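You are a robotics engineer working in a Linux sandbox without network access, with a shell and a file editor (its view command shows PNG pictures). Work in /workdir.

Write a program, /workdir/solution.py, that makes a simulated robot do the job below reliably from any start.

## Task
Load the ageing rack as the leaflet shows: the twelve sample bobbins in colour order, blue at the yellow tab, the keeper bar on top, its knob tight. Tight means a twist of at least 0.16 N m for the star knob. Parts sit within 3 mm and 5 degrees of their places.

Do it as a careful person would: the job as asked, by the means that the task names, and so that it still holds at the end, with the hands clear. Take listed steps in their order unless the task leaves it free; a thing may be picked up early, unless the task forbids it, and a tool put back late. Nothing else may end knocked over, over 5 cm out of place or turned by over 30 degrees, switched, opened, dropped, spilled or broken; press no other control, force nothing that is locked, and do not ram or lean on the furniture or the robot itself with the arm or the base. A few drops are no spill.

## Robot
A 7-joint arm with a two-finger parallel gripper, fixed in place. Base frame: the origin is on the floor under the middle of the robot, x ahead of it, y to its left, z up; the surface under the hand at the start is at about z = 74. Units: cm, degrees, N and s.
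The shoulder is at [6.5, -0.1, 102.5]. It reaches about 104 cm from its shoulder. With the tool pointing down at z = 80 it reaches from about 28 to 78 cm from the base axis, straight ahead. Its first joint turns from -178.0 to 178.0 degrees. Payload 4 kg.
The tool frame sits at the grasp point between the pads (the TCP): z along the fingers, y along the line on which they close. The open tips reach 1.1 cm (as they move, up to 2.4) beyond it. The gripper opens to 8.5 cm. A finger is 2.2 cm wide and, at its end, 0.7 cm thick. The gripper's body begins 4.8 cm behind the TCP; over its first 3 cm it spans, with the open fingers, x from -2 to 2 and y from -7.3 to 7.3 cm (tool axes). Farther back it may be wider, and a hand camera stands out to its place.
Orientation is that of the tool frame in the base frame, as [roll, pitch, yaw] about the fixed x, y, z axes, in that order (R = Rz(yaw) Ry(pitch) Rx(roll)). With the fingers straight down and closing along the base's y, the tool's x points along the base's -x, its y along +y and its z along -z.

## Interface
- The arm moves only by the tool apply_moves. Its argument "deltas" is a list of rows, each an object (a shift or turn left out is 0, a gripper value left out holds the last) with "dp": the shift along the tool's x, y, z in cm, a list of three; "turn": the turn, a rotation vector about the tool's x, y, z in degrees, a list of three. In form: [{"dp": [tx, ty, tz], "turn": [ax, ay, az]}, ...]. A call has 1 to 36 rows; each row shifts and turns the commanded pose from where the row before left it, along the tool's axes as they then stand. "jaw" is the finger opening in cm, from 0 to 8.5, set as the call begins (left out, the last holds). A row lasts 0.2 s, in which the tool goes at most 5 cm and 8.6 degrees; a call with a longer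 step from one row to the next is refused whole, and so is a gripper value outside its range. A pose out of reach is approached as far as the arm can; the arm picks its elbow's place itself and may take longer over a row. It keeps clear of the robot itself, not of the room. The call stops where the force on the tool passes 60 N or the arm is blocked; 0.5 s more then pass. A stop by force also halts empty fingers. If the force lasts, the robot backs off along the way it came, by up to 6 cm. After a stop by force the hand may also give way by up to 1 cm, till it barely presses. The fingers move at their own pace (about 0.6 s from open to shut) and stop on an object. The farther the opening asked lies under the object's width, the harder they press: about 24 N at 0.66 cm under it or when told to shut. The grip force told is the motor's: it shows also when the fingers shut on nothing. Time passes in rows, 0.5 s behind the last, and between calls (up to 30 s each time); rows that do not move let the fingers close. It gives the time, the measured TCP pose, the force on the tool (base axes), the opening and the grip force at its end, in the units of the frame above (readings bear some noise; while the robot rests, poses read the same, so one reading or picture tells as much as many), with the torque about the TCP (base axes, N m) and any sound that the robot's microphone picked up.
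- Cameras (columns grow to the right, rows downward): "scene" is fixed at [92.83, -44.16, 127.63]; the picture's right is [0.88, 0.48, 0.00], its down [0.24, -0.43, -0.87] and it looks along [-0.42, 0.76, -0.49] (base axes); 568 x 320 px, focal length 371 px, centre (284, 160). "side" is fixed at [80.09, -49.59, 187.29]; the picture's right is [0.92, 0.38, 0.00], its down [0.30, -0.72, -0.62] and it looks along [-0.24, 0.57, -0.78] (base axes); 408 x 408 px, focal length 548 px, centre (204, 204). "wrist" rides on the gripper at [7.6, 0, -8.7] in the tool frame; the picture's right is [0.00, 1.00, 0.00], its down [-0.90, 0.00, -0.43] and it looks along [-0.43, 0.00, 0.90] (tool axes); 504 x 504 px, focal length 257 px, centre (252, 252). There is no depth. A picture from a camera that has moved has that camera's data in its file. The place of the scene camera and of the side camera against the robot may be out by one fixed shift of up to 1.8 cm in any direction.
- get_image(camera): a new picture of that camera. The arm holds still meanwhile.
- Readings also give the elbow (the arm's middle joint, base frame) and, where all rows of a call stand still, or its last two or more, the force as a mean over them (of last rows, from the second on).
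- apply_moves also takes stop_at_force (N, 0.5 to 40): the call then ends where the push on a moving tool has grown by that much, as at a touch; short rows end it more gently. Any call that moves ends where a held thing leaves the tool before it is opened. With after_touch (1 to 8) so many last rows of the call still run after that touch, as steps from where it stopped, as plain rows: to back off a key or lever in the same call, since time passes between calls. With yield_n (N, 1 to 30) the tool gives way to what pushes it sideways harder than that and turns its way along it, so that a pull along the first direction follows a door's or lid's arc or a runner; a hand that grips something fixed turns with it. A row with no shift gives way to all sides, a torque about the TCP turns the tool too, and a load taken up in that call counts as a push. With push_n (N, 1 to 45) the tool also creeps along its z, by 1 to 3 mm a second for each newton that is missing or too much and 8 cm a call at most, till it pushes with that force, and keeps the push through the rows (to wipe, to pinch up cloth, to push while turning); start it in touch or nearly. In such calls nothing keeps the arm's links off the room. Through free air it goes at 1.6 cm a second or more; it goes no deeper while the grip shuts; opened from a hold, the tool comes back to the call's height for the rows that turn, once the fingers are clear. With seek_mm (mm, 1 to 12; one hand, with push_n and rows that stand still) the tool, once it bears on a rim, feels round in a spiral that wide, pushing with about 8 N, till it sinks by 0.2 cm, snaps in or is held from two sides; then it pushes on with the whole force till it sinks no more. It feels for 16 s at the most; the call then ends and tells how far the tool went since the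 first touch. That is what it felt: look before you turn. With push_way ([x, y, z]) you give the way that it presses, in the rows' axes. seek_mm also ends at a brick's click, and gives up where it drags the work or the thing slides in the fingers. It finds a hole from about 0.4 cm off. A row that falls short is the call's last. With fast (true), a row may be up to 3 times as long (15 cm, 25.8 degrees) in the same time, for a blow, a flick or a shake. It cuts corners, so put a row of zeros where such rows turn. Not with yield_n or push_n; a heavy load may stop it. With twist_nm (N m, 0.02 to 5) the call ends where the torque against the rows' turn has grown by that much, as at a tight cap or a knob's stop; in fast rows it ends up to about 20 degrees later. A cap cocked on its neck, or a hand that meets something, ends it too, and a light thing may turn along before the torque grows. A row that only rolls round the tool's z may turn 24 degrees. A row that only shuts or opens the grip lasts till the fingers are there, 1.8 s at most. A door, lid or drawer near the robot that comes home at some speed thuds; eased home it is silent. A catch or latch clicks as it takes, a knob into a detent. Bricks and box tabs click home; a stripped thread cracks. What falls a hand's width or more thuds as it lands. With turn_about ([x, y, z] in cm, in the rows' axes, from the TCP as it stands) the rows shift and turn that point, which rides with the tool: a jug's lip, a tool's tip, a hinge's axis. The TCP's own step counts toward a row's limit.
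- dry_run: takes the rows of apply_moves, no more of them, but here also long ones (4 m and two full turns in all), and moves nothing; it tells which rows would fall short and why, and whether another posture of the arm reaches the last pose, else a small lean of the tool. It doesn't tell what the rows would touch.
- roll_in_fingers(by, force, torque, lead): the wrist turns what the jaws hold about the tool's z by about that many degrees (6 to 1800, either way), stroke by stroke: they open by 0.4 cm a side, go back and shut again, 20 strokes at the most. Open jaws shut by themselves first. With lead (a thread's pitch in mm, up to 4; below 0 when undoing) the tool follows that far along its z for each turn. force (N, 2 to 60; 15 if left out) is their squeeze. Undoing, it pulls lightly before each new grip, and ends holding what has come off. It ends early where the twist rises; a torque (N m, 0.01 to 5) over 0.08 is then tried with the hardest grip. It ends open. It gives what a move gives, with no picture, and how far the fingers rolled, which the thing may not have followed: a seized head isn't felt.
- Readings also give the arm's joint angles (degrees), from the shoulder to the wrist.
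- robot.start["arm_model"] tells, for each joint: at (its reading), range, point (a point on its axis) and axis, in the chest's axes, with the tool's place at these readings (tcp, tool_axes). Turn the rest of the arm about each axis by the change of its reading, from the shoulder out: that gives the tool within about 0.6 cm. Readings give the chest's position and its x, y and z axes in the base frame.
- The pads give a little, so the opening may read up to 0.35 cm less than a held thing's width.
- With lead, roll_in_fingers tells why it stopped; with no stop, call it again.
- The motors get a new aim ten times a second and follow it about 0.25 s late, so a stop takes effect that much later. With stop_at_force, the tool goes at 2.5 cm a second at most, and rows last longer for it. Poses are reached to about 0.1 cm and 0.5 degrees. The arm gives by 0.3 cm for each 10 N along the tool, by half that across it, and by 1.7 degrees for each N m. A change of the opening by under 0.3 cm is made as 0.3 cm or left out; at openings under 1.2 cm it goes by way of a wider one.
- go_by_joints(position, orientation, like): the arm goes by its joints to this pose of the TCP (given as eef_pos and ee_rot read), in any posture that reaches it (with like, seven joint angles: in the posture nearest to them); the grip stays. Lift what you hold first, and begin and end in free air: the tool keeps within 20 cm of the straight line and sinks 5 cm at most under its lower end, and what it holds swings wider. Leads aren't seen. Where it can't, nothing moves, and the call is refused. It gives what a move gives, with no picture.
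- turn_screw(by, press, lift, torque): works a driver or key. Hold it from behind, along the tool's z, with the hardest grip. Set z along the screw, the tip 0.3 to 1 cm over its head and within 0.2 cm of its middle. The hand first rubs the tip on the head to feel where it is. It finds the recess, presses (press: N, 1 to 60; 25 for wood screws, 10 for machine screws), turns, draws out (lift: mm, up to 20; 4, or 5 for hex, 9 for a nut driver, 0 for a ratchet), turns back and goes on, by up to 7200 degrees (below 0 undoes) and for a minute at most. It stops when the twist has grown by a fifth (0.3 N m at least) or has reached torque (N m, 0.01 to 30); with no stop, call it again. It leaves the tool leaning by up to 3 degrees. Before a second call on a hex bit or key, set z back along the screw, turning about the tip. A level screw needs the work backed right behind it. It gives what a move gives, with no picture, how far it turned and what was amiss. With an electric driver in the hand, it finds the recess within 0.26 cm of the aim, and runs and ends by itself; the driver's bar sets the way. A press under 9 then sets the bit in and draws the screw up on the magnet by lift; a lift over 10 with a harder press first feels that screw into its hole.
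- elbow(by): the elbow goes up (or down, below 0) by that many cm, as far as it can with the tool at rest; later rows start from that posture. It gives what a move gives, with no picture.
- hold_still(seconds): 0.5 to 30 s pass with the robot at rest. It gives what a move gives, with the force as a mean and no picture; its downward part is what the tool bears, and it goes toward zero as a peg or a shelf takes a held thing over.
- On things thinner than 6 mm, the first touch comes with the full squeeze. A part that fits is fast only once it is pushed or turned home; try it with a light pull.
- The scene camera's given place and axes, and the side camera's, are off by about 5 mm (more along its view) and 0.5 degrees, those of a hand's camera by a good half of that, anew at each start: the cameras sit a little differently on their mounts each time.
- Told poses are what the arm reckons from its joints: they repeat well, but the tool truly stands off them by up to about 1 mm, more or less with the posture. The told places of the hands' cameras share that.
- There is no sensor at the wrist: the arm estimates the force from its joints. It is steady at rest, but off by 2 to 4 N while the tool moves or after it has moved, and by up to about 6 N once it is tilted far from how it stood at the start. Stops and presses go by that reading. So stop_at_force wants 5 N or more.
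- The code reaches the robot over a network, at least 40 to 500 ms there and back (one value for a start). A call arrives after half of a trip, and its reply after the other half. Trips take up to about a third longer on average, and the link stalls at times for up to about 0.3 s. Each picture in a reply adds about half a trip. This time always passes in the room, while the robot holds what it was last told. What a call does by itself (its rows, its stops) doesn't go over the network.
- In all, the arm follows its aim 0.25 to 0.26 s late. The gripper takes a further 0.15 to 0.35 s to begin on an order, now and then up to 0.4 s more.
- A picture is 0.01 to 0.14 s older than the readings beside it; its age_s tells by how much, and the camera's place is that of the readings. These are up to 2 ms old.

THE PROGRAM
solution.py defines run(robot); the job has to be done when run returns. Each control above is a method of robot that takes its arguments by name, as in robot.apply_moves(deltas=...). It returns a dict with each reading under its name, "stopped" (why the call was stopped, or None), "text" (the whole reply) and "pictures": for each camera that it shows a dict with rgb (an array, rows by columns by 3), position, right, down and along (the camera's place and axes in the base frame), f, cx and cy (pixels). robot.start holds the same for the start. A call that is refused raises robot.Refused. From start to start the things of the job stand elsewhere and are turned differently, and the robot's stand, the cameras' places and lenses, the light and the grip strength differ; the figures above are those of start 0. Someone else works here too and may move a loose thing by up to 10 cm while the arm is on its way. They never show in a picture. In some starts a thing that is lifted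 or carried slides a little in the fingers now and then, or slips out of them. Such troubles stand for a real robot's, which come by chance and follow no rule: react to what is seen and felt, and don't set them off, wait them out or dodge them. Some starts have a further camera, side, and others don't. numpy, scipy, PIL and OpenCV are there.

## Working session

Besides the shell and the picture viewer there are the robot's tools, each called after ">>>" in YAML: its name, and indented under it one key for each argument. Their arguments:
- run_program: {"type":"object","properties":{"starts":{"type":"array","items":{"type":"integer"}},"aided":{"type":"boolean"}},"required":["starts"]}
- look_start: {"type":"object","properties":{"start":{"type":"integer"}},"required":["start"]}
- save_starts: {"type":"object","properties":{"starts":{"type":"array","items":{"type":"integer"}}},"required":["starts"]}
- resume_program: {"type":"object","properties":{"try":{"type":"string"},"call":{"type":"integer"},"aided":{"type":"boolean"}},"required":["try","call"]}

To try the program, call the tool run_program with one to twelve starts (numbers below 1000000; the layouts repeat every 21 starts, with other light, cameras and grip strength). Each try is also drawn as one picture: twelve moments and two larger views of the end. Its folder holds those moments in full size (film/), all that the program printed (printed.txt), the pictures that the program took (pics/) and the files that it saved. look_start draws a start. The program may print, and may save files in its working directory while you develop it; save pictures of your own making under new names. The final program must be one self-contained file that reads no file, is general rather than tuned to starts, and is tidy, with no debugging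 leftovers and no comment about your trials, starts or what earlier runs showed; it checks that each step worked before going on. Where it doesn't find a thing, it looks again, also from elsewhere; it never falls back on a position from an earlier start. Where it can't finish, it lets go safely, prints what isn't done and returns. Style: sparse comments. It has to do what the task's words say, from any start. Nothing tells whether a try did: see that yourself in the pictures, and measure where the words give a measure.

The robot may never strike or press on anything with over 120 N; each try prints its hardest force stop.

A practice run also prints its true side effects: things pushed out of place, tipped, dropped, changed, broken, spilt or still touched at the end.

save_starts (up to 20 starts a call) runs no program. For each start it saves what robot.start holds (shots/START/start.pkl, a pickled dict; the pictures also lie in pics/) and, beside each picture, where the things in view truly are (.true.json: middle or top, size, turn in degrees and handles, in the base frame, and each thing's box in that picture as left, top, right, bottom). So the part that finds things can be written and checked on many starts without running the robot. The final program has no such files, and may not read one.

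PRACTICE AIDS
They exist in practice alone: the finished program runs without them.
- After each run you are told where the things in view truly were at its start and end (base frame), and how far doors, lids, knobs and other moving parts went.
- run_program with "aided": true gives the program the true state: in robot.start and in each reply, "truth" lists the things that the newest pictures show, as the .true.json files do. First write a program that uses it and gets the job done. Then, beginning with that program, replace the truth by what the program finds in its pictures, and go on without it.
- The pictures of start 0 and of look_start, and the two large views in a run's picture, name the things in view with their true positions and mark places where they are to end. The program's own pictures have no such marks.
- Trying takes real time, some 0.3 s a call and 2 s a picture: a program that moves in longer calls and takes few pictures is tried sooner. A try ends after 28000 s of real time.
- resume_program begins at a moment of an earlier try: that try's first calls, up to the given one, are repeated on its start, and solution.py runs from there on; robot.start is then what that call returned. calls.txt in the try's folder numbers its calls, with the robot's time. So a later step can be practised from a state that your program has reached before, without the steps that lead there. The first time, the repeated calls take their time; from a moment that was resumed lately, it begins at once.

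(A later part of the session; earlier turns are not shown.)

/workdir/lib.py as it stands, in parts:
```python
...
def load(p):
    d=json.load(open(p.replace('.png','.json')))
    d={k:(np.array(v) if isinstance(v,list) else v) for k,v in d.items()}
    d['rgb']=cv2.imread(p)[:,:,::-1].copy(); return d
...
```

>>> run_program:
  starts: [0,6,8,13,16,19]
  aided: true

```text
start 0: the program ran to its end; ended at 284 s after 172 calls; force stops 0; side effects: ar knob is still touched; picture: runs/008_start0/film.png
truly, at the start (base frame, cm): blue sample bobbin middle [63.1, 13.4, 75.8], turned -117.0 degrees; orange sample bobbin middle [35.9, 54.4, 75.8], turned -37.0 degrees; green sample bobbin middle [90.7, 16.5, 75.8], turned 71.0 degrees; brown sample bobbin middle [19.8, 50.4, 75.8], turned -78.0 degrees; grey sample bobbin middle [74.1, -0.7, 75.8], turned 88.0 degrees; white sample bobbin middle [21.6, 42.0, 75.8], turned -149.0 degrees; red sample bobbin middle [25.8, 57.9, 75.8], turned 151.0 degrees; black sample bobbin middle [65.4, -2.1, 75.8], turned -136.0 degrees; yellow sample bobbin middle [63.4, 28.7, 75.8], turned -42.0 degrees; purple sample bobbin middle [28.2, 46.7, 75.8], turned -111.0 degrees; pink sample bobbin middle [58.7, 4.3, 75.8], turned -51.0 degrees; teal sample bobbin middle [11.3, 40.7, 75.8], turned 153.0 degrees; keeper bar middle [31.7, 20.6, 75.6], turned -42.0 degrees; star knob middle [50.8, 2.2, 75.0], turned -50.0 degrees
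truly, at the end (base frame, cm): 
[ 0.05 -0.09  0.21] [0.1 0.  0. ] q [  36   47  -27   96 -126  -60   43] F [0.3, 1.5, 2.3] [-0.29, 0.02, 0.11] w 4.41 23.9 {'stop_at_force': 7}
PIC 66 down bar {'centre': [31.7, 20.6, 75.6], 'yaw': -42.0, 'tilt': 0} in tool [-4.87 15.96  3.53]
  . 264.0 [44.99 29.91 80.67] hl [-45.  25.] err [ 0.04 -0.1   0.22] [ 0.2 -0.1  0.1] q [  36   47  -27   96 -126  -60   43] F [0.5, 1.5, -0.2] [-0.15, -0.03, 0.09] w 5.14 0.1 {'jaw': 5.2}
  . 266.1 [44.99 29.91 92.67] hl [-45.  25.] err [ 0.05 -0.18  0.  ] [ 0.2 -0.1  0.1] q [  32   37  -33   90 -134  -73   54] F [0.7, 1.7, -1.2] [-0.22, 0.08, 0.03] w 5.14 0.0 {}
PIC 67 placed bar {'centre': [31.7, 20.6, 75.6], 'yaw': -42.0, 'tilt': 0} in tool [-9.89 15.94 14.17]
  . 269.0 [50.8  2.2 84. ] hl [-27.  25.] err [ 0.11 -0.15 -0.07] [0.1 0.3 0.2] q [  -4   30  -23  124 -106  -28   71] F [1.4, 0.1, 0.5] [0.19, 0.2, 0.0] w 5.95 0.0 {'jaw': 6.0}
PIC 68 hover knob {'centre': [50.8, 2.2, 75.0], 'yaw': -50.0, 'tilt': 0} in tool [-3.88 -0.1   8.04]
plan [  0.44 -32.     0.     2.22]
  . 271.6 [50.8  2.2 81.7] hl [-32.   0.] err [ 0.12 -0.04 -0.07] [0.1 0.2 0.1] q [ -26   46  -46  103 -138  -51  109] F [0.5, -0.5, 0.1] [0.11, 0.12, 0.15] w 5.95 0.1 {}
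PIC 69 near knob {'centre': [50.8, 2.2, 75.0], 'yaw': -50.0, 'tilt': 0} in tool [-0.1   0.03  6.63]
  . 274.8 [50.8  2.2 76.7] hl [-32.   0.] err [ 0.15 -0.09 -0.07] [0.1 0.1 0.1] q [ -24   50  -42  104 -133  -45  105] F [-0.4, 1.4, 0.7] [-0.11, -0.13, 0.05] w 5.95 0.0 {'stop_at_force': 10}
  . 276.8 [50.8  2.2 76.7] hl [-32.   0.] err [ 0.14 -0.11 -0.08] [0.1 0.1 0.1] q [ -24   50  -42  104 -133  -45  104] F [-0.5, 1.3, 0.9] [-0.11, -0.13, 0.04] w 3.74 23.5 {'jaw': 0.0}
PIC 70 grasp knob {'centre': [50.8, 2.2, 75.0], 'yaw': -50.0, 'tilt': 0} in tool [-0.17 -0.02  1.62]
  . 281.0 [45.21 29.69 83.6 ] hl [45. -0.] err [ 0.06 -0.09  0.02] [ 0.1 -0.3  0.3] q [   3   55  -62   93 -127  -65  146] F [0.9, -0.1, -0.6] [0.14, 0.16, 0.11] w 3.74 23.9 {}
PIC 71 held knob {'centre': [50.8, 2.2, 75.0], 'yaw': -50.0, 'tilt': 0} in tool [-15.63  23.19   8.58]
  . 283.1 [45.21 29.69 82.2 ] hl [45. -0.] err [ 0.07 -0.14  0.85] [ 0.1 -0.1  0.2] q [   3   55  -62   94 -127  -65  146] F [0.7, 0.8, 2.4] [0.08, 0.16, 0.06] w 3.74 23.6 {'stop_at_force': 6} stopped in row 5: the force on the tool changed by as much as was asked; the commanded pose now lies on the row's line, as far along as the tool got
PIC 72 down knob {'centre': [50.8, 2.2, 75.0], 'yaw': -50.0, 'tilt': 0} in tool [-15.55  23.19   8.  ]

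start 6: the program ran to its end; ended at 292 s after 202 calls; force stops 0; side effects: ar knob is still touched; picture: runs/008_start6/film.png
truly, at the start (base frame, cm): blue sample bobbin middle [68.6, 17.9, 75.8], turned -19.0 degrees; orange sample bobbin middle [38.8, 59.6, 75.8], turned -96.0 degrees; green sample bobbin middle [83.4, 18.0, 75.8], turned 17.0 degrees; brown sample bobbin middle [21.9, 62.7, 75.8], turned 70.0 degrees; grey sample bobbin middle [67.3, 0.7, 75.8], turned 48.0 degrees; white sample bobbin middle [25.4, 47.5, 75.8], turned 18.0 degrees; red sample bobbin middle [35.8, 74.0, 75.8], turned 111.0 degrees; black sample bobbin middle [73.5, 5.8, 75.8], turned -10.0 degrees; yellow sample bobbin middle [73.8, 24.9, 75.8], turned -167.0 degrees; purple sample bobbin middle [32.5, 53.3, 75.8], turned -148.0 degrees; pink sample bobbin middle [61.1, 9.3, 75.8], turned -38.0 degrees; teal sample bobbin middle [16.6, 56.3, 75.8], turned -175.0 degrees; keeper bar middle [38.8, 28.4, 75.6], turned -42.0 degrees; star knob middle [50.0, 7.8, 75.0], turned -93.0 degrees; ageing rack middle [51.6, 37.5, 77.2], turned -45.0 degrees
truly, at the end (base frame, cm): blue sample bobbin middle [45.0, 49.2, 77.0], turned -50.0 degrees; orange sample bobbin middle [48.9, 45.3, 77.0], turned -172.0 degrees; green sample bobbin middle [52.9, 41.3, 77.0], turned -11.0 degrees; brown sample bobbin middle [56.8, 37.3, 77.0], turned -21.0 degrees; grey sample bobbin middle [60.8, 33.4, 77.0], turned 32.0 degrees; white sample bobbin middle [64.8, 29.5, 77.0], turned -64.0 degrees; red sample bobbin middle [39.9, 44.1, 77.0], turned 39.0 degrees; black sample bobbin middle [43.8, 40.2, 77.0], turned -30.0 degrees; yellow sample bobbin middle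 [47.8, 36.2, 77.0], turned 167.0 degrees; purple sample bobbin middle [51.7, 32.2, 77.0], turned 134.0 degrees; pink sample bobbin middle [55.7, 28.3, 77.0], turned -52.0 degrees; teal sample bobbin middle [59.6, 24.4, 77.0], turned 90.0 degrees; keeper bar middle [52.3, 36.8, 79.2], turned -45.0 degrees; star knob middle [52.3, 36.8, 81.4], turned -45.0 degrees; ageing rack middle [51.6, 37.5, 77.2], turned -45.0 degrees; leaflet middle [63.1, 64.7, 87.3], turned -47.0 degrees
7, -0.23, 0.02] w 4.4 27.5 {'stop_at_force': 7} stopped in row 9: the force on the tool changed by as much as was asked; the commanded pose now lies on the row's line, as far along as the tool got
PIC 66 down bar {'centre': [52.3, 36.8, 79.2], 'yaw': -45.0, 'tilt': 0} in tool [-0.58  0.05  1.74]
  . 275.6 [52.19 36.99 81.02] hl [-45.  25.] err [ 0.01 -0.02 -0.01] [-0.3  0.1 -0. ] q [ 66  56  29  73   2  56 -94] F [-1.0, -1.4, 0.0] [0.1, -0.34, 0.02] w 5.16 0.1 {'jaw': 5.2}
  . 277.4 [52.19 36.99 93.02] hl [-45.  25.] err [-0.03 -0.02  0.  ] [-0.1  0.1  0. ] q [ 66  47  30  66   3  71 -90] F [1.4, -3.1, -0.4] [0.16, -0.04, -0.08] w 5.16 0.0 {}
PIC 67 placed bar {'centre': [52.3, 36.8, 79.2], 'yaw': -45.0, 'tilt': 0} in tool [-5.64 -0.02 12.62]
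  . 280.1 [50.   7.8 84. ] hl [-20.  25.] err [-0.06 -0.07  0.12] [-0.3  0.2 -0.1] q [ 41  29  27 125  18  10 -57] F [0.3, 0.7, -0.9] [-0.16, -0.34, -0.1] w 5.96 0.0 {'jaw': 6.0}
PIC 68 hover knob {'centre': [50.0, 7.8, 75.0], 'yaw': -93.0, 'tilt': 0} in tool [-3.81 -0.14  8.29]
plan [ 0.42 -3.    0.    9.92]
  . 282.1 [50.   7.8 81.7] hl [-3. -0.] err [ 0.02 -0.02  0.14] [-0.1  0.3  0. ] q [  6  36  -6 104   5  41 -17] F [0.5, 0.1, -1.5] [-0.14, 0.07, -0.13] w 5.96 0.1 {}
PIC 69 near knob {'centre': [50.0, 7.8, 75.0], 'yaw': -93.0, 'tilt': 0} in tool [ 0.01 -0.03  6.84]
  . 284.8 [50.   7.8 76.7] hl [-3. -0.] err [-0.06 -0.11  0.08] [-0.1  0.3  0. ] q [  7  41  -5 106   6  33 -18] F [1.1, 3.2, 0.6] [-0.55, 0.11, -0.1] w 5.96 0.1 {'stop_at_force': 10}
  . 286.5 [50.   7.8 76.7] hl [-3. -0.] err [-0.01 -0.07  0.11] [-0.1  0.1 -0.1] q [  7  41  -4 106   6  33 -18] F [0.2, 0.5, -1.8] [0.02, -0.07, -0.08] w 3.84 27.3 {'jaw': 0.0}
PIC 70 grasp knob {'centre': [50.1, 7.7, 75.0], 'yaw': -93.0, 'tilt': 0} in tool [0.11 0.02 1.81]
  . 289.6 [52.17 36.79 83.6 ] hl [45.  0.] err [ 0.02  0.05 -0.01] [ 0.1  0.2 -0. ] q [ 30  51 -18  70  15  62  -3] F [-0.4, 0.4, -0.6] [-0.1, -0.06, 0.05] w 3.84 28.3 {}
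PIC 71 held knob {'centre': [52.2, 36.8, 81.8], 'yaw': -45.0, 'tilt': 0} in tool [-0.02  0.04  1.79]
  . 291.5 [52.17 36.79 82.2 ] hl [45.  0.] err [ 0.07 -0.02  0.94] [-0.1  0.2 -0.1] q [ 30  51 -17  70  15  61  -4] F [-0.5, 0.4, 1.0] [-0.19, -0.11, -0.03] w 3.84 27.9 {'stop_at_force': 6} stopped in row 6: the force on the tool changed by as much as was asked; the commanded pose now lies on the row's line, as far along as the tool got
PIC 72 down knob {'centre': [52.3, 36.8, 81.4], 'yaw': -45.0, 'tilt': 0} in tool [0.07 0.02 1.74]

start 8: the program ran to its end; ended at 292 s after 202 calls; force stops 0; side effects: ar knob is still touched; picture: runs/008_start8/film.png
truly, at the start (base frame, cm): blue sample bobbin middle [68.7, 12.8, 75.8], turned -119.0 degrees; orange sample bobbin middle [37.7, 50.5, 75.8], turned 12.0 degrees; green sample bobbin middle [81.7, 7.8, 75.8], turned -115.0 degrees; brown sample bobbin middle [22.1, 49.6, 75.8], turned -171.0 degrees; grey sample bobbin middle [63.0, -7.9, 75.8], turned 178.0 degrees; white sample bobbin middle [16.1, 31.0, 75.8], turned -137.0 degrees; red sample bobbin middle [12.4, 52.9, 75.8], turned 121.0 degrees; black sample bobbin middle [73.6, 4.2, 75.8], turned -150.0 degrees; yellow sample bobbin middle [75.9, 17.1, 75.8], turned -168.0 degrees; purple sample bobbin middle [21.4, 38.2, 75.8], turned -162.0 degrees; pink sample bobbin middle [66.5, 1.6, 75.8], turned -141.0 degrees; teal sample bobbin middle [11.0, 39.2, 75.8], turned 59.0 degrees; keeper bar middle [36.1, 17.8, 75.6], turned -47.0 degrees; star knob middle [51.4, 1.3, 75.0], turned 156.0 degrees; ageing rack middle [48.1, 26.9, 77.2], turned -45.0 degrees; colour card middle [84.8, 26.8, 85.5], turned -45.0 degrees
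truly, at the end (base frame, cm): blue sample bobbin middle [41.3, 38.6, 77.0], turned -145.0 degrees; orange sample bobbin middle [45.3, 34.7, 77.0], turned -61.0 degrees; green sample bobbin middle [49.3, 30.7, 77.0], turned -135.0 degrees; brown sample bobbin middle [53.3, 26.8, 77.0], turned 104.0 degrees; grey sample bobbin middle [57.2, 22.8, 77.0], turned 171.0 degrees; white sample bobbin middle [61.2, 18.9, 77.0], turned 167.0 degrees; red sample bobbin middle [36.3, 33.5, 77.0], turned 44.0 degrees; black sample bobbin middle [40.2, 29.6, 77.0], turned -179.0 degrees; yellow sample bobbin middle [44.2, 25.6, 77.0], turned 173.0 degrees; purple sample bobbin middle [48.2, 21.7, 77.0], turned 115.0 degrees; pink sample bobbin middle [52.1, 17.7, 77.0], turned -146.0 degrees; teal sample bobbin middle [56.1, 13.8, 77.0], turned -39.0 degrees; keeper bar middle [48.7, 26.1, 79.2], turned -45.0 degrees; star knob middle [48.7, 26.2, 81.4], turned -121.0 degrees; ageing rack middle [48.0, 26.9, 77.2], turned -45.0 degrees; leaflet middle [60.8, 50.6, 87.3], turned -41.0 degrees
_force': 7} stopped in row 9: the force on the tool changed by as much as was asked; the commanded pose now lies on the row's line, as far along as the tool got
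PIC 66 down bar {'centre': [48.7, 26.3, 79.2], 'yaw': -45.0, 'tilt': 0} in tool [-0.47 -0.    1.7 ]
  . 276.6 [48.49 26.51 80.94] hl [-45.  25.] err [-0.06 -0.02  0.02] [-0.1 -0.   0.2] q [  50   43    5   98   31   45 -115] F [1.7, 1.9, 1.4] [-0.41, 0.31, -0.2] w 5.16 0.0 {'jaw': 5.2}
  . 278.3 [48.49 26.51 92.94] hl [-45.  25.] err [-0.04 -0.01 -0.02] [-0.1 -0.   0.2] q [  49   32    3   91   27   60 -105] F [0.5, 1.9, -1.0] [-0.31, -0.16, -0.3] w 5.16 0.0 {}
PIC 67 placed bar {'centre': [48.7, 26.2, 79.2], 'yaw': -45.0, 'tilt': 0} in tool [-5.470e+00  1.000e-02  1.259e+01]
  . 280.6 [51.4  1.3 84. ] hl [-28.  25.] err [ 0.09 -0.03  0.02] [0.  0.1 0.2] q [ 22  28  14 124  45  13 -82] F [-0.5, 1.8, 0.8] [-0.41, -0.11, -0.18] w 5.97 0.0 {'jaw': 6.0}
PIC 68 hover knob {'centre': [51.4, 1.3, 75.0], 'yaw': 156.0, 'tilt': 0} in tool [-3.88  0.02  8.14]
plan [  0.42 -42.     0.     3.91]
  . 282.6 [51.4  1.3 81.7] hl [-42.  -0.] err [ 0.12 -0.07  0.04] [-0.   0.1  0.3] q [ -8  38 -14 102  13  42 -55] F [1.1, 0.1, 0.5] [-0.2, 0.02, -0.05] w 5.97 0.0 {}
PIC 69 near knob {'centre': [51.4, 1.3, 75.0], 'yaw': 156.0, 'tilt': 0} in tool [-0.12  0.02  6.74]
  . 285.3 [51.4  1.3 76.7] hl [-42.  -0.] err [ 0.05 -0.05  0.04] [-0.1  0.1  0.3] q [ -8  43 -13 104  16  35 -58] F [-0.2, 0.5, 1.7] [0.09, -0.13, -0.31] w 5.97 0.1 {'stop_at_force': 10}
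  . 287.0 [51.4  1.3 76.7] hl [-42.  -0.] err [ 0.1  -0.05  0.03] [-0.1  0.1  0.3] q [ -7  43 -13 104  16  35 -58] F [-0.2, 0.6, 1.5] [0.01, -0.14, -0.24] w 3.75 26.5 {'jaw': 0.0}
PIC 70 grasp knob {'centre': [51.4, 1.3, 75.0], 'yaw': 156.0, 'tilt': 0} in tool [-0.11  0.03  1.73]
  . 290.8 [48.81 26.19 83.6 ] hl [45. -0.] err [-0.03 -0.06  0.04] [-0.1 -0.1  0.1] q [  9  45 -37  91  32  55 -12] F [0.0, -0.5, 0.3] [-0.27, 0.02, -0.08] w 3.75 26.9 {}
PIC 71 held knob {'centre': [48.7, 26.1, 81.9], 'yaw': -117.0, 'tilt': 0} in tool [-0.08 -0.04  1.74]
  . 292.3 [48.81 26.19 82.2 ] hl [45. -0.] err [0.02 0.12 0.97] [0.6 0.  0.1] q [  9  46 -37  92  32  54 -12] F [0.7, 2.9, -1.1] [-0.27, 0.14, -0.01] w 3.72 26.2 {'stop_at_force': 6} stopped in row 4: the force on the tool changed by as much as was asked; the commanded pose now lies on the row's line, as far along as the tool got
PIC 72 down knob {'centre': [48.7, 26.2, 81.4], 'yaw': -121.0, 'tilt': 0} in tool [-0.18 -0.    1.77]

start 13: the program ran to its end; ended at 297 s after 200 calls; force stops 0; side effects: ar knob is still touched; picture: runs/008_start13/film.png
truly, at the start (base frame, cm): blue sample bobbin middle [72.9, 4.1, 75.8], turned 32.0 degrees; orange sample bobbin middle [44.9, 44.8, 75.8], turned 62.0 degrees; green sample bobbin middle [84.2, 0.5, 75.8], turned 137.0 degrees; brown sample bobbin middle [22.5, 47.5, 75.8], turned -87.0 degrees; grey sample bobbin middle [73.3, -14.3, 75.8], turned 108.0 degrees; white sample bobbin middle [29.7, 27.8, 75.8], turned 149.0 degrees; red sample bobbin middle [31.1, 53.2, 75.8], turned 133.0 degrees; black sample bobbin middle [91.2, -3.7, 75.8], turned -135.0 degrees; yellow sample bobbin middle [79.9, 10.6, 75.8], turned 18.0 degrees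; purple sample bobbin middle [34.3, 39.3, 75.8], turned -127.0 degrees; pink sample bobbin middle [69.1, -6.3, 75.8], turned -39.0 degrees; teal sample bobbin middle [22.1, 32.6, 75.8], turned 52.0 degrees; keeper bar middle [46.3, 13.8, 75.6], turned -45.0 degrees; star knob middle [64.8, -0.2, 75.0], turned 128.0 degrees; green cord plug middle [11.7, 68.8, 74.4], turned -45.0 degrees
truly, at the end (base frame, cm): blue sample bobbin middle [52.0, 35.0, 77.0], turned 13.0 degrees; orange sample bobbin middle [55.9, 31.1, 77.0], turned -1.0 degrees; green sample bobbin middle [59.9, 27.1, 77.0], turned 121.0 degrees; brown sample bobbin middle [63.9, 23.2, 77.0], turned -174.0 degrees; grey sample bobbin middle [67.9, 19.2, 77.0], turned 105.0 degrees; white sample bobbin middle [71.8, 15.3, 77.0], turned 104.0 degrees; red sample bobbin middle [30.0, 58.7, 75.8], turned 154.0 degrees; black sample bobbin middle [50.9, 25.9, 77.0], turned 12.0 degrees; yellow sample bobbin middle [54.9, 22.0, 77.0], turned 5.0 degrees; purple sample bobbin middle [58.8, 18.0, 77.0], turned 164.0 degrees; pink sample bobbin middle [62.8, 14.1, 77.0], turned -38.0 degrees; teal sample bobbin middle [66.7, 10.2, 77.0], turned -8.0 degrees; keeper bar middle [59.3, 22.6, 79.2], turned -45.0 degrees; star knob middle [59.3, 22.6, 81.4], turned 172.0 degrees; ageing rack middle [58.6, 23.3, 77.2], turned -45.0 degrees; leaflet middle [64.2, 48.5, 87.3], turned -46.0 degrees
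 tool [-0.53  0.04  1.67]
  . 279.0 [59.19 22.81 80.67] hl [-45.  25.] err [-0.02 -0.02  0.23] [-0.1 -0.1  0.5] q [ 42  48  11  85  24  45 -97] F [0.8, 1.3, 2.5] [-0.09, -0.02, 0.1] w 4.4 32.8 {'stop_at_force': 7}
PIC 66 down bar {'centre': [59.3, 22.6, 79.2], 'yaw': -45.0, 'tilt': 0} in tool [-0.52  0.04  1.64]
  . 280.8 [59.19 22.81 80.67] hl [-45.  25.] err [-0.05 -0.02  0.24] [-0.1 -0.1  0.5] q [ 42  48  11  85  24  45 -97] F [0.3, 1.2, 1.1] [0.06, 0.01, 0.1] w 5.15 0.0 {'jaw': 5.2}
  . 282.6 [59.19 22.81 92.67] hl [-45.  25.] err [-0.01 -0.05  0.06] [ 0.  -0.   0.5] q [ 41  39  10  79  22  59 -89] F [0.5, 1.4, -0.5] [-0.05, 0.01, -0.03] w 5.15 0.1 {}
PIC 67 placed bar {'centre': [59.3, 22.6, 79.2], 'yaw': -45.0, 'tilt': 0} in tool [-5.54  0.03 12.35]
  . 285.2 [64.8 -0.2 84. ] hl [-30.  25.] err [ 0.06 -0.04 -0.01] [-0.1  0.2  0. ] q [ 11  39   5  98  28  26 -61] F [0.8, -0.5, 1.6] [0.15, 0.14, 0.17] w 5.96 0.1 {'jaw': 6.0}
PIC 68 hover knob {'centre': [64.8, -0.2, 75.0], 'yaw': 128.0, 'tilt': 0} in tool [-3.85 -0.03  8.12]
plan [0.39 2.   0.   1.27]
  . 287.5 [64.8 -0.2 81.7] hl [2. 0.] err [ 0.1  -0.03  0.01] [ 0.1 -0.1  0.3] q [-12  52 -22  72  20  60 -11] F [-0.1, 0.6, 1.5] [0.06, -0.09, 0.18] w 5.96 0.1 {}
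PIC 69 near knob {'centre': [64.8, -0.2, 75.0], 'yaw': 128.0, 'tilt': 0} in tool [-0.11 -0.02  6.71]
  . 290.3 [64.8 -0.2 76.7] hl [2. 0.] err [ 0.09  0.01 -0.05] [ 0.1 -0.1  0.3] q [-11  56 -21  73  21  54 -12] F [0.4, 1.6, 2.1] [-0.34, 0.16, 0.17] w 5.96 0.2 {'stop_at_force': 10}
  . 292.2 [64.8 -0.2 76.7] hl [2. 0.] err [ 0.09  0.   -0.01] [ 0.1 -0.1  0.3] q [-11  56 -21  73  21  54 -12] F [0.4, 1.7, 2.2] [-0.36, 0.15, 0.18] w 3.84 32.9 {'jaw': 0.0}
PIC 70 grasp knob {'centre': [64.8, -0.2, 75.0], 'yaw': 129.0, 'tilt': 0} in tool [-0.09 -0.    1.69]
  . 295.3 [59.41 22.59 83.6 ] hl [45.  0.] err [-0.02  0.07 -0.06] [-0.1 -0.1  0.1] q [  7  52 -32  73  28  63   3] F [0.2, 1.8, 1.2] [-0.01, -0.12, -0.01] w 3.84 32.4 {}
PIC 71 held knob {'centre': [59.3, 22.4, 81.9], 'yaw': 171.0, 'tilt': 0} in tool [-0.25  0.12  1.64]
  . 296.9 [59.41 22.59 82.2 ] hl [45.  0.] err [-0.03  0.04  0.85] [0.1 0.  0.1] q [  7  52 -32  73  28  62   3] F [0.5, 1.8, 1.1] [0.03, -0.1, 0.05] w 3.84 32.3 {'stop_at_force': 6} stopped in row 4: the force on the tool changed by as much as was asked; the commanded pose now lies on the row's line, as far along as the tool got
PIC 72 down knob {'centre': [59.3, 22.6, 81.4], 'yaw': 172.0, 'tilt': 0} in tool [-0.08 -0.03  1.65]

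start 16: the program ran to its end; ended at 294 s after 202 calls; force stops 0; side effects: ar knob is still touched; picture: runs/008_start16/film.png
truly, at the start (base frame, cm): blue sample bobbin middle [64.1, 8.9, 75.8], turned -134.0 degrees; orange sample bobbin middle [34.3, 49.8, 75.8], turned -40.0 degrees; green sample bobbin middle [75.1, 3.4, 75.8], turned -38.0 degrees; brown sample bobbin middle [18.8, 56.3, 75.8], turned 105.0 degrees; grey sample bobbin middle [63.1, -10.6, 75.8], turned -154.0 degrees; white sample bobbin middle [18.1, 29.7, 75.8], turned -86.0 degrees; red sample bobbin middle [29.4, 60.0, 75.8], turned 137.0 degrees; black sample bobbin middle [69.4, -5.4, 75.8], turned -176.0 degrees; yellow sample bobbin middle [69.0, 13.3, 75.8], turned 42.0 degrees; purple sample bobbin middle [21.8, 43.2, 75.8], turned 41.0 degrees; pink sample bobbin middle [61.5, -0.5, 75.8], turned 92.0 degrees; teal sample bobbin middle [11.9, 42.5, 75.8], turned 35.0 degrees; keeper bar middle [35.7, 17.3, 75.6], turned -45.0 degrees; star knob middle [48.9, 1.1, 75.0], turned -153.0 degrees; ageing rack middle [48.1, 26.9, 77.2], turned -45.0 degrees; leaflet middle [60.8, 54.3, 87.3], turned -44.0 degrees
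truly, at the end (base frame, cm): blue sample bobbin middle [41.5, 38.7, 77.0], turned 173.0 degrees; orange sample bobbin middle [45.4, 34.7, 77.0], turned -116.0 degrees; green sample bobbin middle [49.4, 30.8, 77.0], turned -56.0 degrees; brown sample bobbin middle [53.3, 26.8, 77.0], turned 13.0 degrees; grey sample bobbin middle [57.3, 22.8, 77.0], turned -169.0 degrees; white sample bobbin middle [61.2, 18.8, 77.0], turned -128.0 degrees; red sample bobbin middle [36.4, 33.6, 77.0], turned 65.0 degrees; black sample bobbin middle [40.3, 29.6, 77.0], turned 175.0 degrees; yellow sample bobbin middle [44.3, 25.7, 77.0], turned 25.0 degrees; purple sample bobbin middle [48.2, 21.7, 77.0], turned -44.0 degrees; pink sample bobbin middle [52.2, 17.7, 77.0], turned 87.0 degrees; teal sample bobbin middle [56.1, 13.8, 77.0], turned -61.0 degrees; keeper bar middle [48.8, 26.3, 79.2], turned -45.0 degrees; star knob middle [48.8, 26.2, 81.4], turned -81.0 degrees; ageing rack middle [48.1, 26.9, 77.2], turned -45.0 degrees; leaflet middle [60.8, 54.3, 87.3], turned -44.0 degrees
5  1.72]
  . 276.5 [48.59 26.41 80.67] hl [-45.  25.] err [-0.02  0.05  0.31] [0.1 0.  0. ] q [  46   43   -1   97   36   47 -119] F [2.6, -0.4, 0.4] [0.2, 0.14, 0.15] w 4.39 31.6 {'stop_at_force': 7}
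PIC 66 down bar {'centre': [48.8, 26.3, 79.2], 'yaw': -45.0, 'tilt': 0} in tool [-0.5  -0.05  1.73]
  . 278.2 [48.59 26.41 80.67] hl [-45.  25.] err [-0.03  0.05  0.32] [0.1 0.  0. ] q [  46   43   -1   97   36   47 -119] F [2.6, 0.5, -1.8] [0.04, 0.11, 0.06] w 5.17 0.0 {'jaw': 5.2}
  . 280.0 [48.59 26.41 92.67] hl [-45.  25.] err [-0.04 -0.04  0.01] [ 0.2 -0.1 -0. ] q [  44   32   -4   91   31   61 -109] F [3.5, 4.1, -1.5] [-0.72, 0.17, -0.27] w 5.17 0.0 {}
PIC 67 placed bar {'centre': [48.8, 26.3, 79.2], 'yaw': -45.0, 'tilt': 0} in tool [-5.47 -0.08 12.32]
  . 282.5 [48.9  1.1 84. ] hl [-29.  25.] err [0.01 0.01 0.07] [ 0.   0.2 -0.3] q [ 21  26  10 128  57  14 -95] F [3.3, -0.7, -1.1] [0.05, 0.21, 0.09] w 5.95 0.0 {'jaw': 6.0}
PIC 68 hover knob {'centre': [48.9, 1.1, 75.0], 'yaw': -153.0, 'tilt': 0} in tool [-3.81 -0.    8.23]
plan [  0.45 -27.     0.     5.39]
  . 284.5 [48.9  1.1 81.7] hl [-27.   0.] err [0.   0.05 0.  ] [0.  0.1 0.1] q [-17  38 -27 107  25  42 -51] F [2.0, 0.3, -1.0] [-0.08, 0.25, 0.2] w 5.95 0.2 {}
PIC 69 near knob {'centre': [48.9, 1.1, 75.0], 'yaw': -153.0, 'tilt': 0} in tool [0.03 0.04 6.7 ]
  . 287.2 [48.9  1.1 76.7] hl [-27.   0.] err [-0.06 -0.01 -0.  ] [ 0.  -0.   0.1] q [-14  43 -23 109  28  34 -54] F [2.7, 0.7, -0.3] [0.05, 0.35, -0.03] w 5.95 0.1 {'stop_at_force': 10}
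  . 289.1 [48.9  1.1 76.7] hl [-27.   0.] err [-0.05  0.01 -0.02] [0.  0.1 0.1] q [-14  43 -23 109  28  34 -54] F [3.0, -0.2, -0.9] [0.12, 0.38, 0.0] w 3.84 31.8 {'jaw': 0.0}
PIC 70 grasp knob {'centre': [48.9, 1.1, 75.0], 'yaw': -153.0, 'tilt': 0} in tool [ 0.05 -0.01  1.68]
  . 292.4 [48.81 26.19 83.6 ] hl [45. -0.] err [-0.07  0.05 -0.07] [ 0.1 -0.  -0.2] q [  6  47 -44  91  37  57 -17] F [2.2, 1.0, -1.9] [-0.2, 0.24, 0.13] w 3.84 32.2 {}
PIC 71 held knob {'centre': [48.8, 26.3, 81.9], 'yaw': -81.0, 'tilt': 1} in tool [0.08 0.   1.63]
  . 294.3 [48.81 26.19 82.2 ] hl [45. -0.] err [-0.06 -0.03  0.88] [0.1 0.1 0.2] q [  6  48 -45  91  39  57 -17] F [3.8, -1.3, -0.9] [0.02, 0.44, 0.15] w 3.84 32.0 {'stop_at_force': 6} stopped in row 6: the force on the tool changed by as much as was asked; the commanded pose now lies on the row's line, as far along as the tool got
PIC 72 down knob {'centre': [48.8, 26.2, 81.4], 'yaw': -81.0, 'tilt': 0} in tool [0.06 0.01 1.68]

start 19: the program ran to its end; ended at 321 s after 200 calls; force stops 0; side effects: ar knob is still touched; picture: runs/008_start19/film.png
truly, at the start (base frame, cm): blue sample bobbin middle [71.4, 3.3, 75.8], turned 131.0 degrees; orange sample bobbin middle [52.0, 40.6, 75.8], turned 79.0 degrees; green sample bobbin middle [90.1, -2.4, 75.8], turned -75.0 degrees; brown sample bobbin middle [31.4, 42.4, 75.8], turned -140.0 degrees; grey sample bobbin middle [71.0, -20.0, 75.8], turned 81.0 degrees; white sample bobbin middle [25.0, 27.6, 75.8], turned -102.0 degrees; red sample bobbin middle [39.8, 55.1, 75.8], turned 13.0 degrees; black sample bobbin middle [78.6, -10.4, 75.8], turned 40.0 degrees; yellow sample bobbin middle [77.9, -0.2, 75.8], turned -167.0 degrees; purple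 sample bobbin middle [44.6, 44.8, 75.8], turned 174.0 degrees; pink sample bobbin middle [66.9, -8.0, 75.8], turned -134.0 degrees; teal sample bobbin middle [25.2, 49.0, 75.8], turned 96.0 degrees; keeper bar middle [42.8, 10.3, 75.6], turned -45.0 degrees; star knob middle [59.9, -3.2, 75.0], turned -125.0 degrees; ageing rack middle [55.2, 19.8, 77.2], turned -45.0 degrees
truly, at the end (base frame, cm): blue sample bobbin middle [48.5, 31.6, 77.0], turned 113.0 degrees; orange sample bobbin middle [52.4, 27.6, 77.0], turned 24.0 degrees; green sample bobbin middle [56.4, 23.7, 77.0], turned -98.0 degrees; brown sample bobbin middle [60.4, 19.7, 77.0], turned 136.0 degrees; grey sample bobbin middle [64.3, 15.7, 77.0], turned 85.0 degrees; white sample bobbin middle [68.3, 11.8, 77.0], turned -143.0 degrees; red sample bobbin middle [43.4, 26.5, 77.0], turned -51.0 degrees; black sample bobbin middle [47.4, 22.6, 77.0], turned 33.0 degrees; yellow sample bobbin middle [51.3, 18.6, 77.0], turned -172.0 degrees; purple sample bobbin middle [55.3, 14.6, 77.0], turned 115.0 degrees; pink sample bobbin middle [59.2, 10.7, 77.0], turned -132.0 degrees; teal sample bobbin middle [63.2, 6.7, 77.0], turned 12.0 degrees; keeper bar middle [55.9, 19.2, 79.2], turned -45.0 degrees; star knob middle [55.8, 19.1, 81.4], turned -43.0 degrees; ageing rack middle [55.1, 19.8, 77.2], turned -45.0 degrees; leaflet middle [67.7, 50.5, 87.3], turned -48.0 degrees
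5.2 {'stop_at_force': 7} stopped in row 9: the force on the tool changed by as much as was asked; the commanded pose now lies on the row's line, as far along as the tool got
PIC 66 down bar {'centre': [55.9, 19.2, 79.2], 'yaw': -45.0, 'tilt': 0} in tool [-0.64 -0.01  1.71]
  . 302.8 [55.8  19.3  81.02] hl [-45.  25.] err [ 0.02 -0.01  0.02] [-0.1  0.1 -0.2] q [ 50  45  24  96  13  37 -88] F [-1.1, 1.1, -0.3] [-0.14, 0.08, -0.23] w 5.16 0.0 {'jaw': 5.2}
  . 305.4 [55.8  19.3  93.02] hl [-45.  25.] err [ 0.06 -0.04 -0.12] [-0.1  0.1 -0.2] q [ 50  34  25  90  13  53 -83] F [-0.3, 1.1, -2.6] [-0.44, 0.13, -0.23] w 5.16 0.0 {}
PIC 67 placed bar {'centre': [55.9, 19.2, 79.2], 'yaw': -45.0, 'tilt': 0} in tool [-5.73 -0.03 12.45]
  . 308.1 [59.9 -3.2 84. ] hl [-33.  25.] err [ 0.06 -0.13 -0.03] [ 0.1  0.1 -0.2] q [ 17  36  18 108  16  18 -52] F [-0.9, 1.4, -0.8] [-0.28, 0.19, -0.19] w 5.96 0.1 {'jaw': 6.0}
PIC 68 hover knob {'centre': [59.9, -3.2, 75.0], 'yaw': -125.0, 'tilt': 0} in tool [-3.89 -0.08  8.08]
plan [  0.45 -35.     0.     1.31]
  . 310.3 [59.9 -3.2 81.7] hl [-35.  -0.] err [ 0.02 -0.12  0.02] [-0.3 -0.  -0.2] q [ -4  45   0  84   1  51 -32] F [0.7, 1.5, -1.3] [-0.32, 0.27, -0.04] w 5.96 0.2 {}
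PIC 69 near knob {'centre': [59.9, -3.2, 75.0], 'yaw': -125.0, 'tilt': 0} in tool [-0.11 -0.11  6.72]
  . 313.4 [59.9 -3.2 76.7] hl [-35.  -0.] err [-0.02 -0.1  -0.06] [-0.3 -0.  -0.2] q [ -4  49   0  86   1  45 -32] F [0.5, 0.9, 0.8] [-0.22, 0.18, -0.05] w 5.96 0.1 {'stop_at_force': 10}
  . 315.4 [59.9 -3.2 76.7] hl [-35.  -0.] err [-0.04 -0.1  -0.05] [-0.3 -0.  -0.2] q [ -4  49   0  86   1  45 -32] F [0.4, 0.8, 0.9] [-0.24, 0.15, -0.05] w 3.84 24.7 {'jaw': 0.0}
PIC 70 grasp knob {'centre': [59.8, -3.3, 75.0], 'yaw': -125.0, 'tilt': 0} in tool [-0.05  0.03  1.65]
  . 319.2 [55.83 19.21 83.6 ] hl [45. -0.] err [ 0.09 -0.04  0.18] [-0.2  0.1 -0.3] q [  9  44 -21  84  18  55  10] F [-2.0, -1.5, 6.2] [-0.03, 0.29, -0.1] w 3.84 25.1 {}
PIC 71 held knob {'centre': [55.8, 19.1, 81.4], 'yaw': -43.0, 'tilt': 0} in tool [-0.13 -0.04  2.38]
  . 321.0 [55.83 19.21 82.2 ] hl [45. -0.] err [ 0.08 -0.03  1.58] [-0.2  0.1 -0.3] q [  9  44 -21  84  18  55  10] F [0.2, -0.7, 0.2] [-0.02, 0.22, -0.1] w 3.84 25.0 {'stop_at_force': 6} stopped in row 4: the force on the tool changed by as much as was asked; the commanded pose now lies on the row's line, as far along as the tool got
PIC 72 down knob {'centre': [55.8, 19.1, 81.4], 'yaw': -43.0, 'tilt': 0} in tool [-0.13 -0.02  2.38]
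```

```bash
cd /workdir; ls runs/008_start13; python3 - <<'E'
import json,numpy as np,glob
from scipy.spatial.transform import Rotation as Rot
for d in sorted(glob.glob('runs/008*')):
    L=json.load(open(glob.glob(d+'/**/log.json',recursive=True)[0])); prev={}; g={}
    for i,e in enumerate(L):
        T={t['name'].replace(' sample bobbin','').split()[-1]:t for t in e['truth'] or []}
        w=e['tag'].split(); R=Rot.from_euler('xyz',e['rot'],degrees=True).as_matrix()
        if len(w)>1 and w[1] in T:
            t=T[w[1]]; rel=(np.array(t['centre'])-e['p'])
            if w[0]=='grasp': g[w[1]]=rel@R
            if w[0] in('held','lost') and w[1] in g and (np.linalg.norm(rel@R-g[w[1]])>0.22 or t['tilt']>1): print(d,i+1,e['tag'],'slid',(rel@R-g[w[1]]).round(2),'tilt',t['tilt'],t['centre'])
        for n,t in T.items():
            if n in prev and n not in g and np.linalg.norm(np.array(t['centre'])-prev[n]['centre'])>0.5: print(d,i+1,e['tag'],'moved',n,prev[n]['centre'],t['centre'],t['tilt'])
            prev[n]=t
E
grep -hE "MOVED|LOST|travel" runs/008*/printed.txt; grep -B9 -A3 LOST runs/008_start13/printed.txt | cut -c1-260; grep -n "q \[" runs/008_start0/printed.txt | awk -F'q ' '{print $2}' | cut -c1-40 | sed -n '1,14p'
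```

```text
calls.txt
film
film.png
log.json
pics
printed.txt
solution.py
runs/008_start13 40 held red slid [-31.15  -8.39 -10.75] tilt 0 [30.0, 58.7, 75.8]
runs/008_start13 41 lost red slid [-39.59  -8.39   7.33] tilt 0 [30.0, 58.7, 75.8]
runs/008_start19 71 held knob slid [-0.07 -0.07  0.73] tilt 0 [55.8, 19.1, 81.4]
LOST
LOST
LOST
LOST
LOST
LOST
LOST
LOST
LOST
LOST
LOST
LOST
LOST
  . 157.2 [31.1 53.2 84.9] hl [35. 25.] err [ 0.08 -0.32  0.02] [-0.1 -0.2  0.1] q [ 77  38   8  98  24  26 -57] F [0.2, 0.9, 0.3] [-0.13, 0.1, -0.07] w 6.55 0.0 {'jaw': 6.6}
PIC 38 hover red {'centre': [31.1, 53.2, 75.8], 'yaw': 133.0, 'tilt': 0} in tool [-3.76 -0.34  8.31]
  . 158.4 [31.1 53.2 80.4] hl [35. 25.] err [ 0.16 -0.38 -0.02] [-0.1 -0.2  0.1] q [ 79  43  11 100  25  19 -60] F [0.1, 0.6, 0.7] [0.02, 0.18, 0.11] w 6.55 0.1 {}
  . 160.2 [31.1 53.2 76.9] hl [35. 25.] err [ 0.15 -0.21  2.16] [ 0.3 -0.1  0.3] q [ 80  44  12 101  25  16 -61] F [-0.8, 0.4, 1.6] [0.04, 0.03, -0.08] w 6.61 0.3 {'stop_at_force': 10} stopped in row 3: the force on the tool changed by as much as was asked; th
  . 161.8 [31.25 52.99 79.06] hl [35. 25.] err [-0.04 -0.14 -0.04] [-0.1  0.1  0.4] q [ 79  44  11 100  25  17 -60] F [-0.5, 0.2, 0.5] [0.02, 0.07, -0.07] w 0.0 26.5 {'jaw': 0.0}
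PIC 39 grasp red {'centre': [30.0, 58.7, 75.8], 'yaw': 154.0, 'tilt': 0} in tool [ 0.8  -5.48  3.92]
plan [  0.63 -35.    25.     0.65]
  . 165.8 [46.96 29.95 82.4 ] hl [-35.  25.] err [0.08 0.   0.01] [-0.   0.1  0.2] q [ 70  44  30  99   8  39 -89] F [0.7, 0.4, -0.1] [0.13, 0.08, 0.09] w 0.0 26.4 {}
PIC 40 held red {'centre': [30.0, 58.7, 75.8], 'yaw': 154.0, 'tilt': 0} in tool [-30.36 -13.87  -6.83]
LOST
  . 168.6 [ 46.96  29.95 102.4 ] hl [-35.  25.] err [ 0.07 -0.09 -0.11] [ 0.2 -0.   0.2] q [ 71  27  32  84  11  67 -82] F [-0.3, 1.2, 0.3] [-0.03, -0.03, 0.12] w 8.51 0.1 {'jaw': 8.5}
PIC 41 lost red {'centre': [30.0, 58.7, 75.8], 'yaw': 154.0, 'tilt': 0} in tool [-38.79 -13.87  11.25]
plan [  0.9  -32.49  35.     6.69]
[ 76   6  -2  90   0  84 102] F [1.5, 0.
[ 35  -6   0 106   0  50   0] F [0.0, 1.
[ 53   8 -45 113  42  48 -77] F [2.4, -1
[ 54  -7 -11 126  17  32 -32] F [1.2, 1.
[ 55 -10  24 128  -7  31  20] F [2.0, -0
[ 51   4  56 117 -39  46  74] F [1.2, 0.
[ 23  25  57  97 -56  70  96] F [-0.4, 1
[ 90  11  60 124 -30  30  36] F [1.2, 0.
[ 21  44  19  84 -38  70 132] F [1.3, -0
[ 68  39  50  96 -33  61  37] F [0.9, 1.
[ 96  56  86  92 -36  70 -56] F [-0.5, 2
[107  69  79  89 -44  72 -73] F [-0.6, 1
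[ 99  67  79  97 -46  63 -58] F [0.0, 0.
[ 87  64  77 100 -47  55 -47] F [0.9, -0
```

```bash
cd /workdir; python3 - <<'E'
import json
L=json.load(open('runs/008_start0/log.json'))
print([(e['tag'][:9],len(e['truth'] or [])) for e in L])
E
grep -n "q \[" runs/008_start0/printed.txt | sed -n '14,130p' | sed -E 's/^[0-9]+: +\. //; s/err.* q /q /; s/ F .*//' | awk 'NR%5==0'; grep -h "q \[" runs/008_start*/printed.txt | python3 -c "
import sys,re,numpy as np
E=[];
for l in sys.stdin:
    if 'stop_at' in l: continue
    e=np.array(re.search(r'err \[(.*?)\]',l).group(1).split(),float);E.append(np.linalg.norm(e[:2]))
print(np.percentile(E,[50,75,90,97,100]))"
```

```text
[('first', 15), ('survey', 15), ('survey', 15), ('survey', 15), ('survey', 16), ('survey', 16), ('calib', 16), ('calib', 16), ('calib', 16), ('calib', 16), ('calib', 16), ('calib', 16), ('calib', 16), ('hover blu', 16), ('grasp blu', 16), ('held blue', 0), ('lost blue', 0), ('hover ora', 0), ('grasp ora', 0), ('held oran', 0), ('lost oran', 0), ('hover gre', 0), ('grasp gre', 0), ('held gree', 0), ('lost gree', 0), ('hover bro', 0), ('grasp bro', 0), ('held brow', 0), ('lost brow', 0), ('hover gre', 0), ('grasp gre', 0), ('held grey', 0), ('lost grey', 0), ('hover whi', 0), ('grasp whi', 0), ('held whit', 0), ('lost whit', 0), ('hover red', 0), ('grasp red', 0), ('held red', 0), ('lost red', 0), ('hover bla', 0), ('grasp bla', 0), ('held blac', 0), ('lost blac', 0), ('hover yel', 0), ('grasp yel', 0), ('held yell', 0), ('lost yell', 0), ('hover pur', 0), ('grasp pur', 0), ('held purp', 0), ('lost purp', 0), ('hover pin', 0), ('grasp pin', 0), ('held pink', 0), ('lost pink', 0), ('hover tea', 0), ('grasp tea', 0), ('held teal', 0), ('lost teal', 0), ('hover bar', 0), ('near bar', 0), ('grasp bar', 0), ('held bar',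 0), ('down bar', 0), ('placed ba', 0), ('hover kno', 0), ('near knob', 0), ('grasp kno', 0), ('held knob', 0), ('down knob', 0)]
49.0 [63.1 13.4 76.9] hl [-17.  25.] q [ 51  56  49 102 -63  25  14]
62.6 [35.9 54.4 76.9] hl [31. 25.] q [ 96  58  47  94 -54  27   5]
78.6 [90.7 16.5 80.4] hl [51. 45.] q [ -3  77 -10  32 -35  48  72]
95.0 [19.8 50.4 84.9] hl [55. 25.] q [ 43  48 -60 112 -95 -52  84]
108.3 [ 49.73  30.26 102.4 ] hl [-45.  25.] q [  26   38  -45   72 -131  -90   64]
122.8 [53.69 26.3  82.4 ] hl [-45.  25.] q [  22   52  -38   88 -119  -67   51]
135.9 [21.6 42.  76.9] hl [40. 25.] q [ 47  52 -50 126 -79 -52  49]
152.3 [25.8 57.9 76.9] hl [41. 25.] q [ 51  60 -48  94 -94 -52  80]
169.2 [65.4 -2.1 80.4] hl [-32.  25.] q [ -15   49  -34   97 -108  -42   85]
184.8 [63.4 28.7 84.9] hl [ 7. 25.] q [   5   52  -48   88 -109  -49  105]
196.1 [ 47.1   28.98 105.57] hl [-30.  25.] q [  24   28  -42   81 -136  -82   78]
209.8 [44.64 25.17 82.4 ] hl [-45.  25.] q [  31   42  -28  103 -126  -58   43]
222.3 [58.7  4.3 76.9] hl [-25.  25.] q [  2  45 -18 112 -97 -27  66]
236.8 [11.3 40.7 76.9] hl [53. 25.] q [ 65  46 -42 133 -74 -46  38]
251.2 [31.48 20.8  80.37] hl [-42.  25.] q [  40   37  -29  127 -120  -48   20]
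264.0 [44.99 29.91 80.67] hl [-45.  25.] q [  36   47  -27   96 -126  -60   43]
276.8 [50.8  2.2 76.7] hl [-32.   0.] q [ -24   50  -42  104 -133  -45  104]
[ 0.09219544  0.14317821  0.19313208  0.25646568 30.50959849]
```

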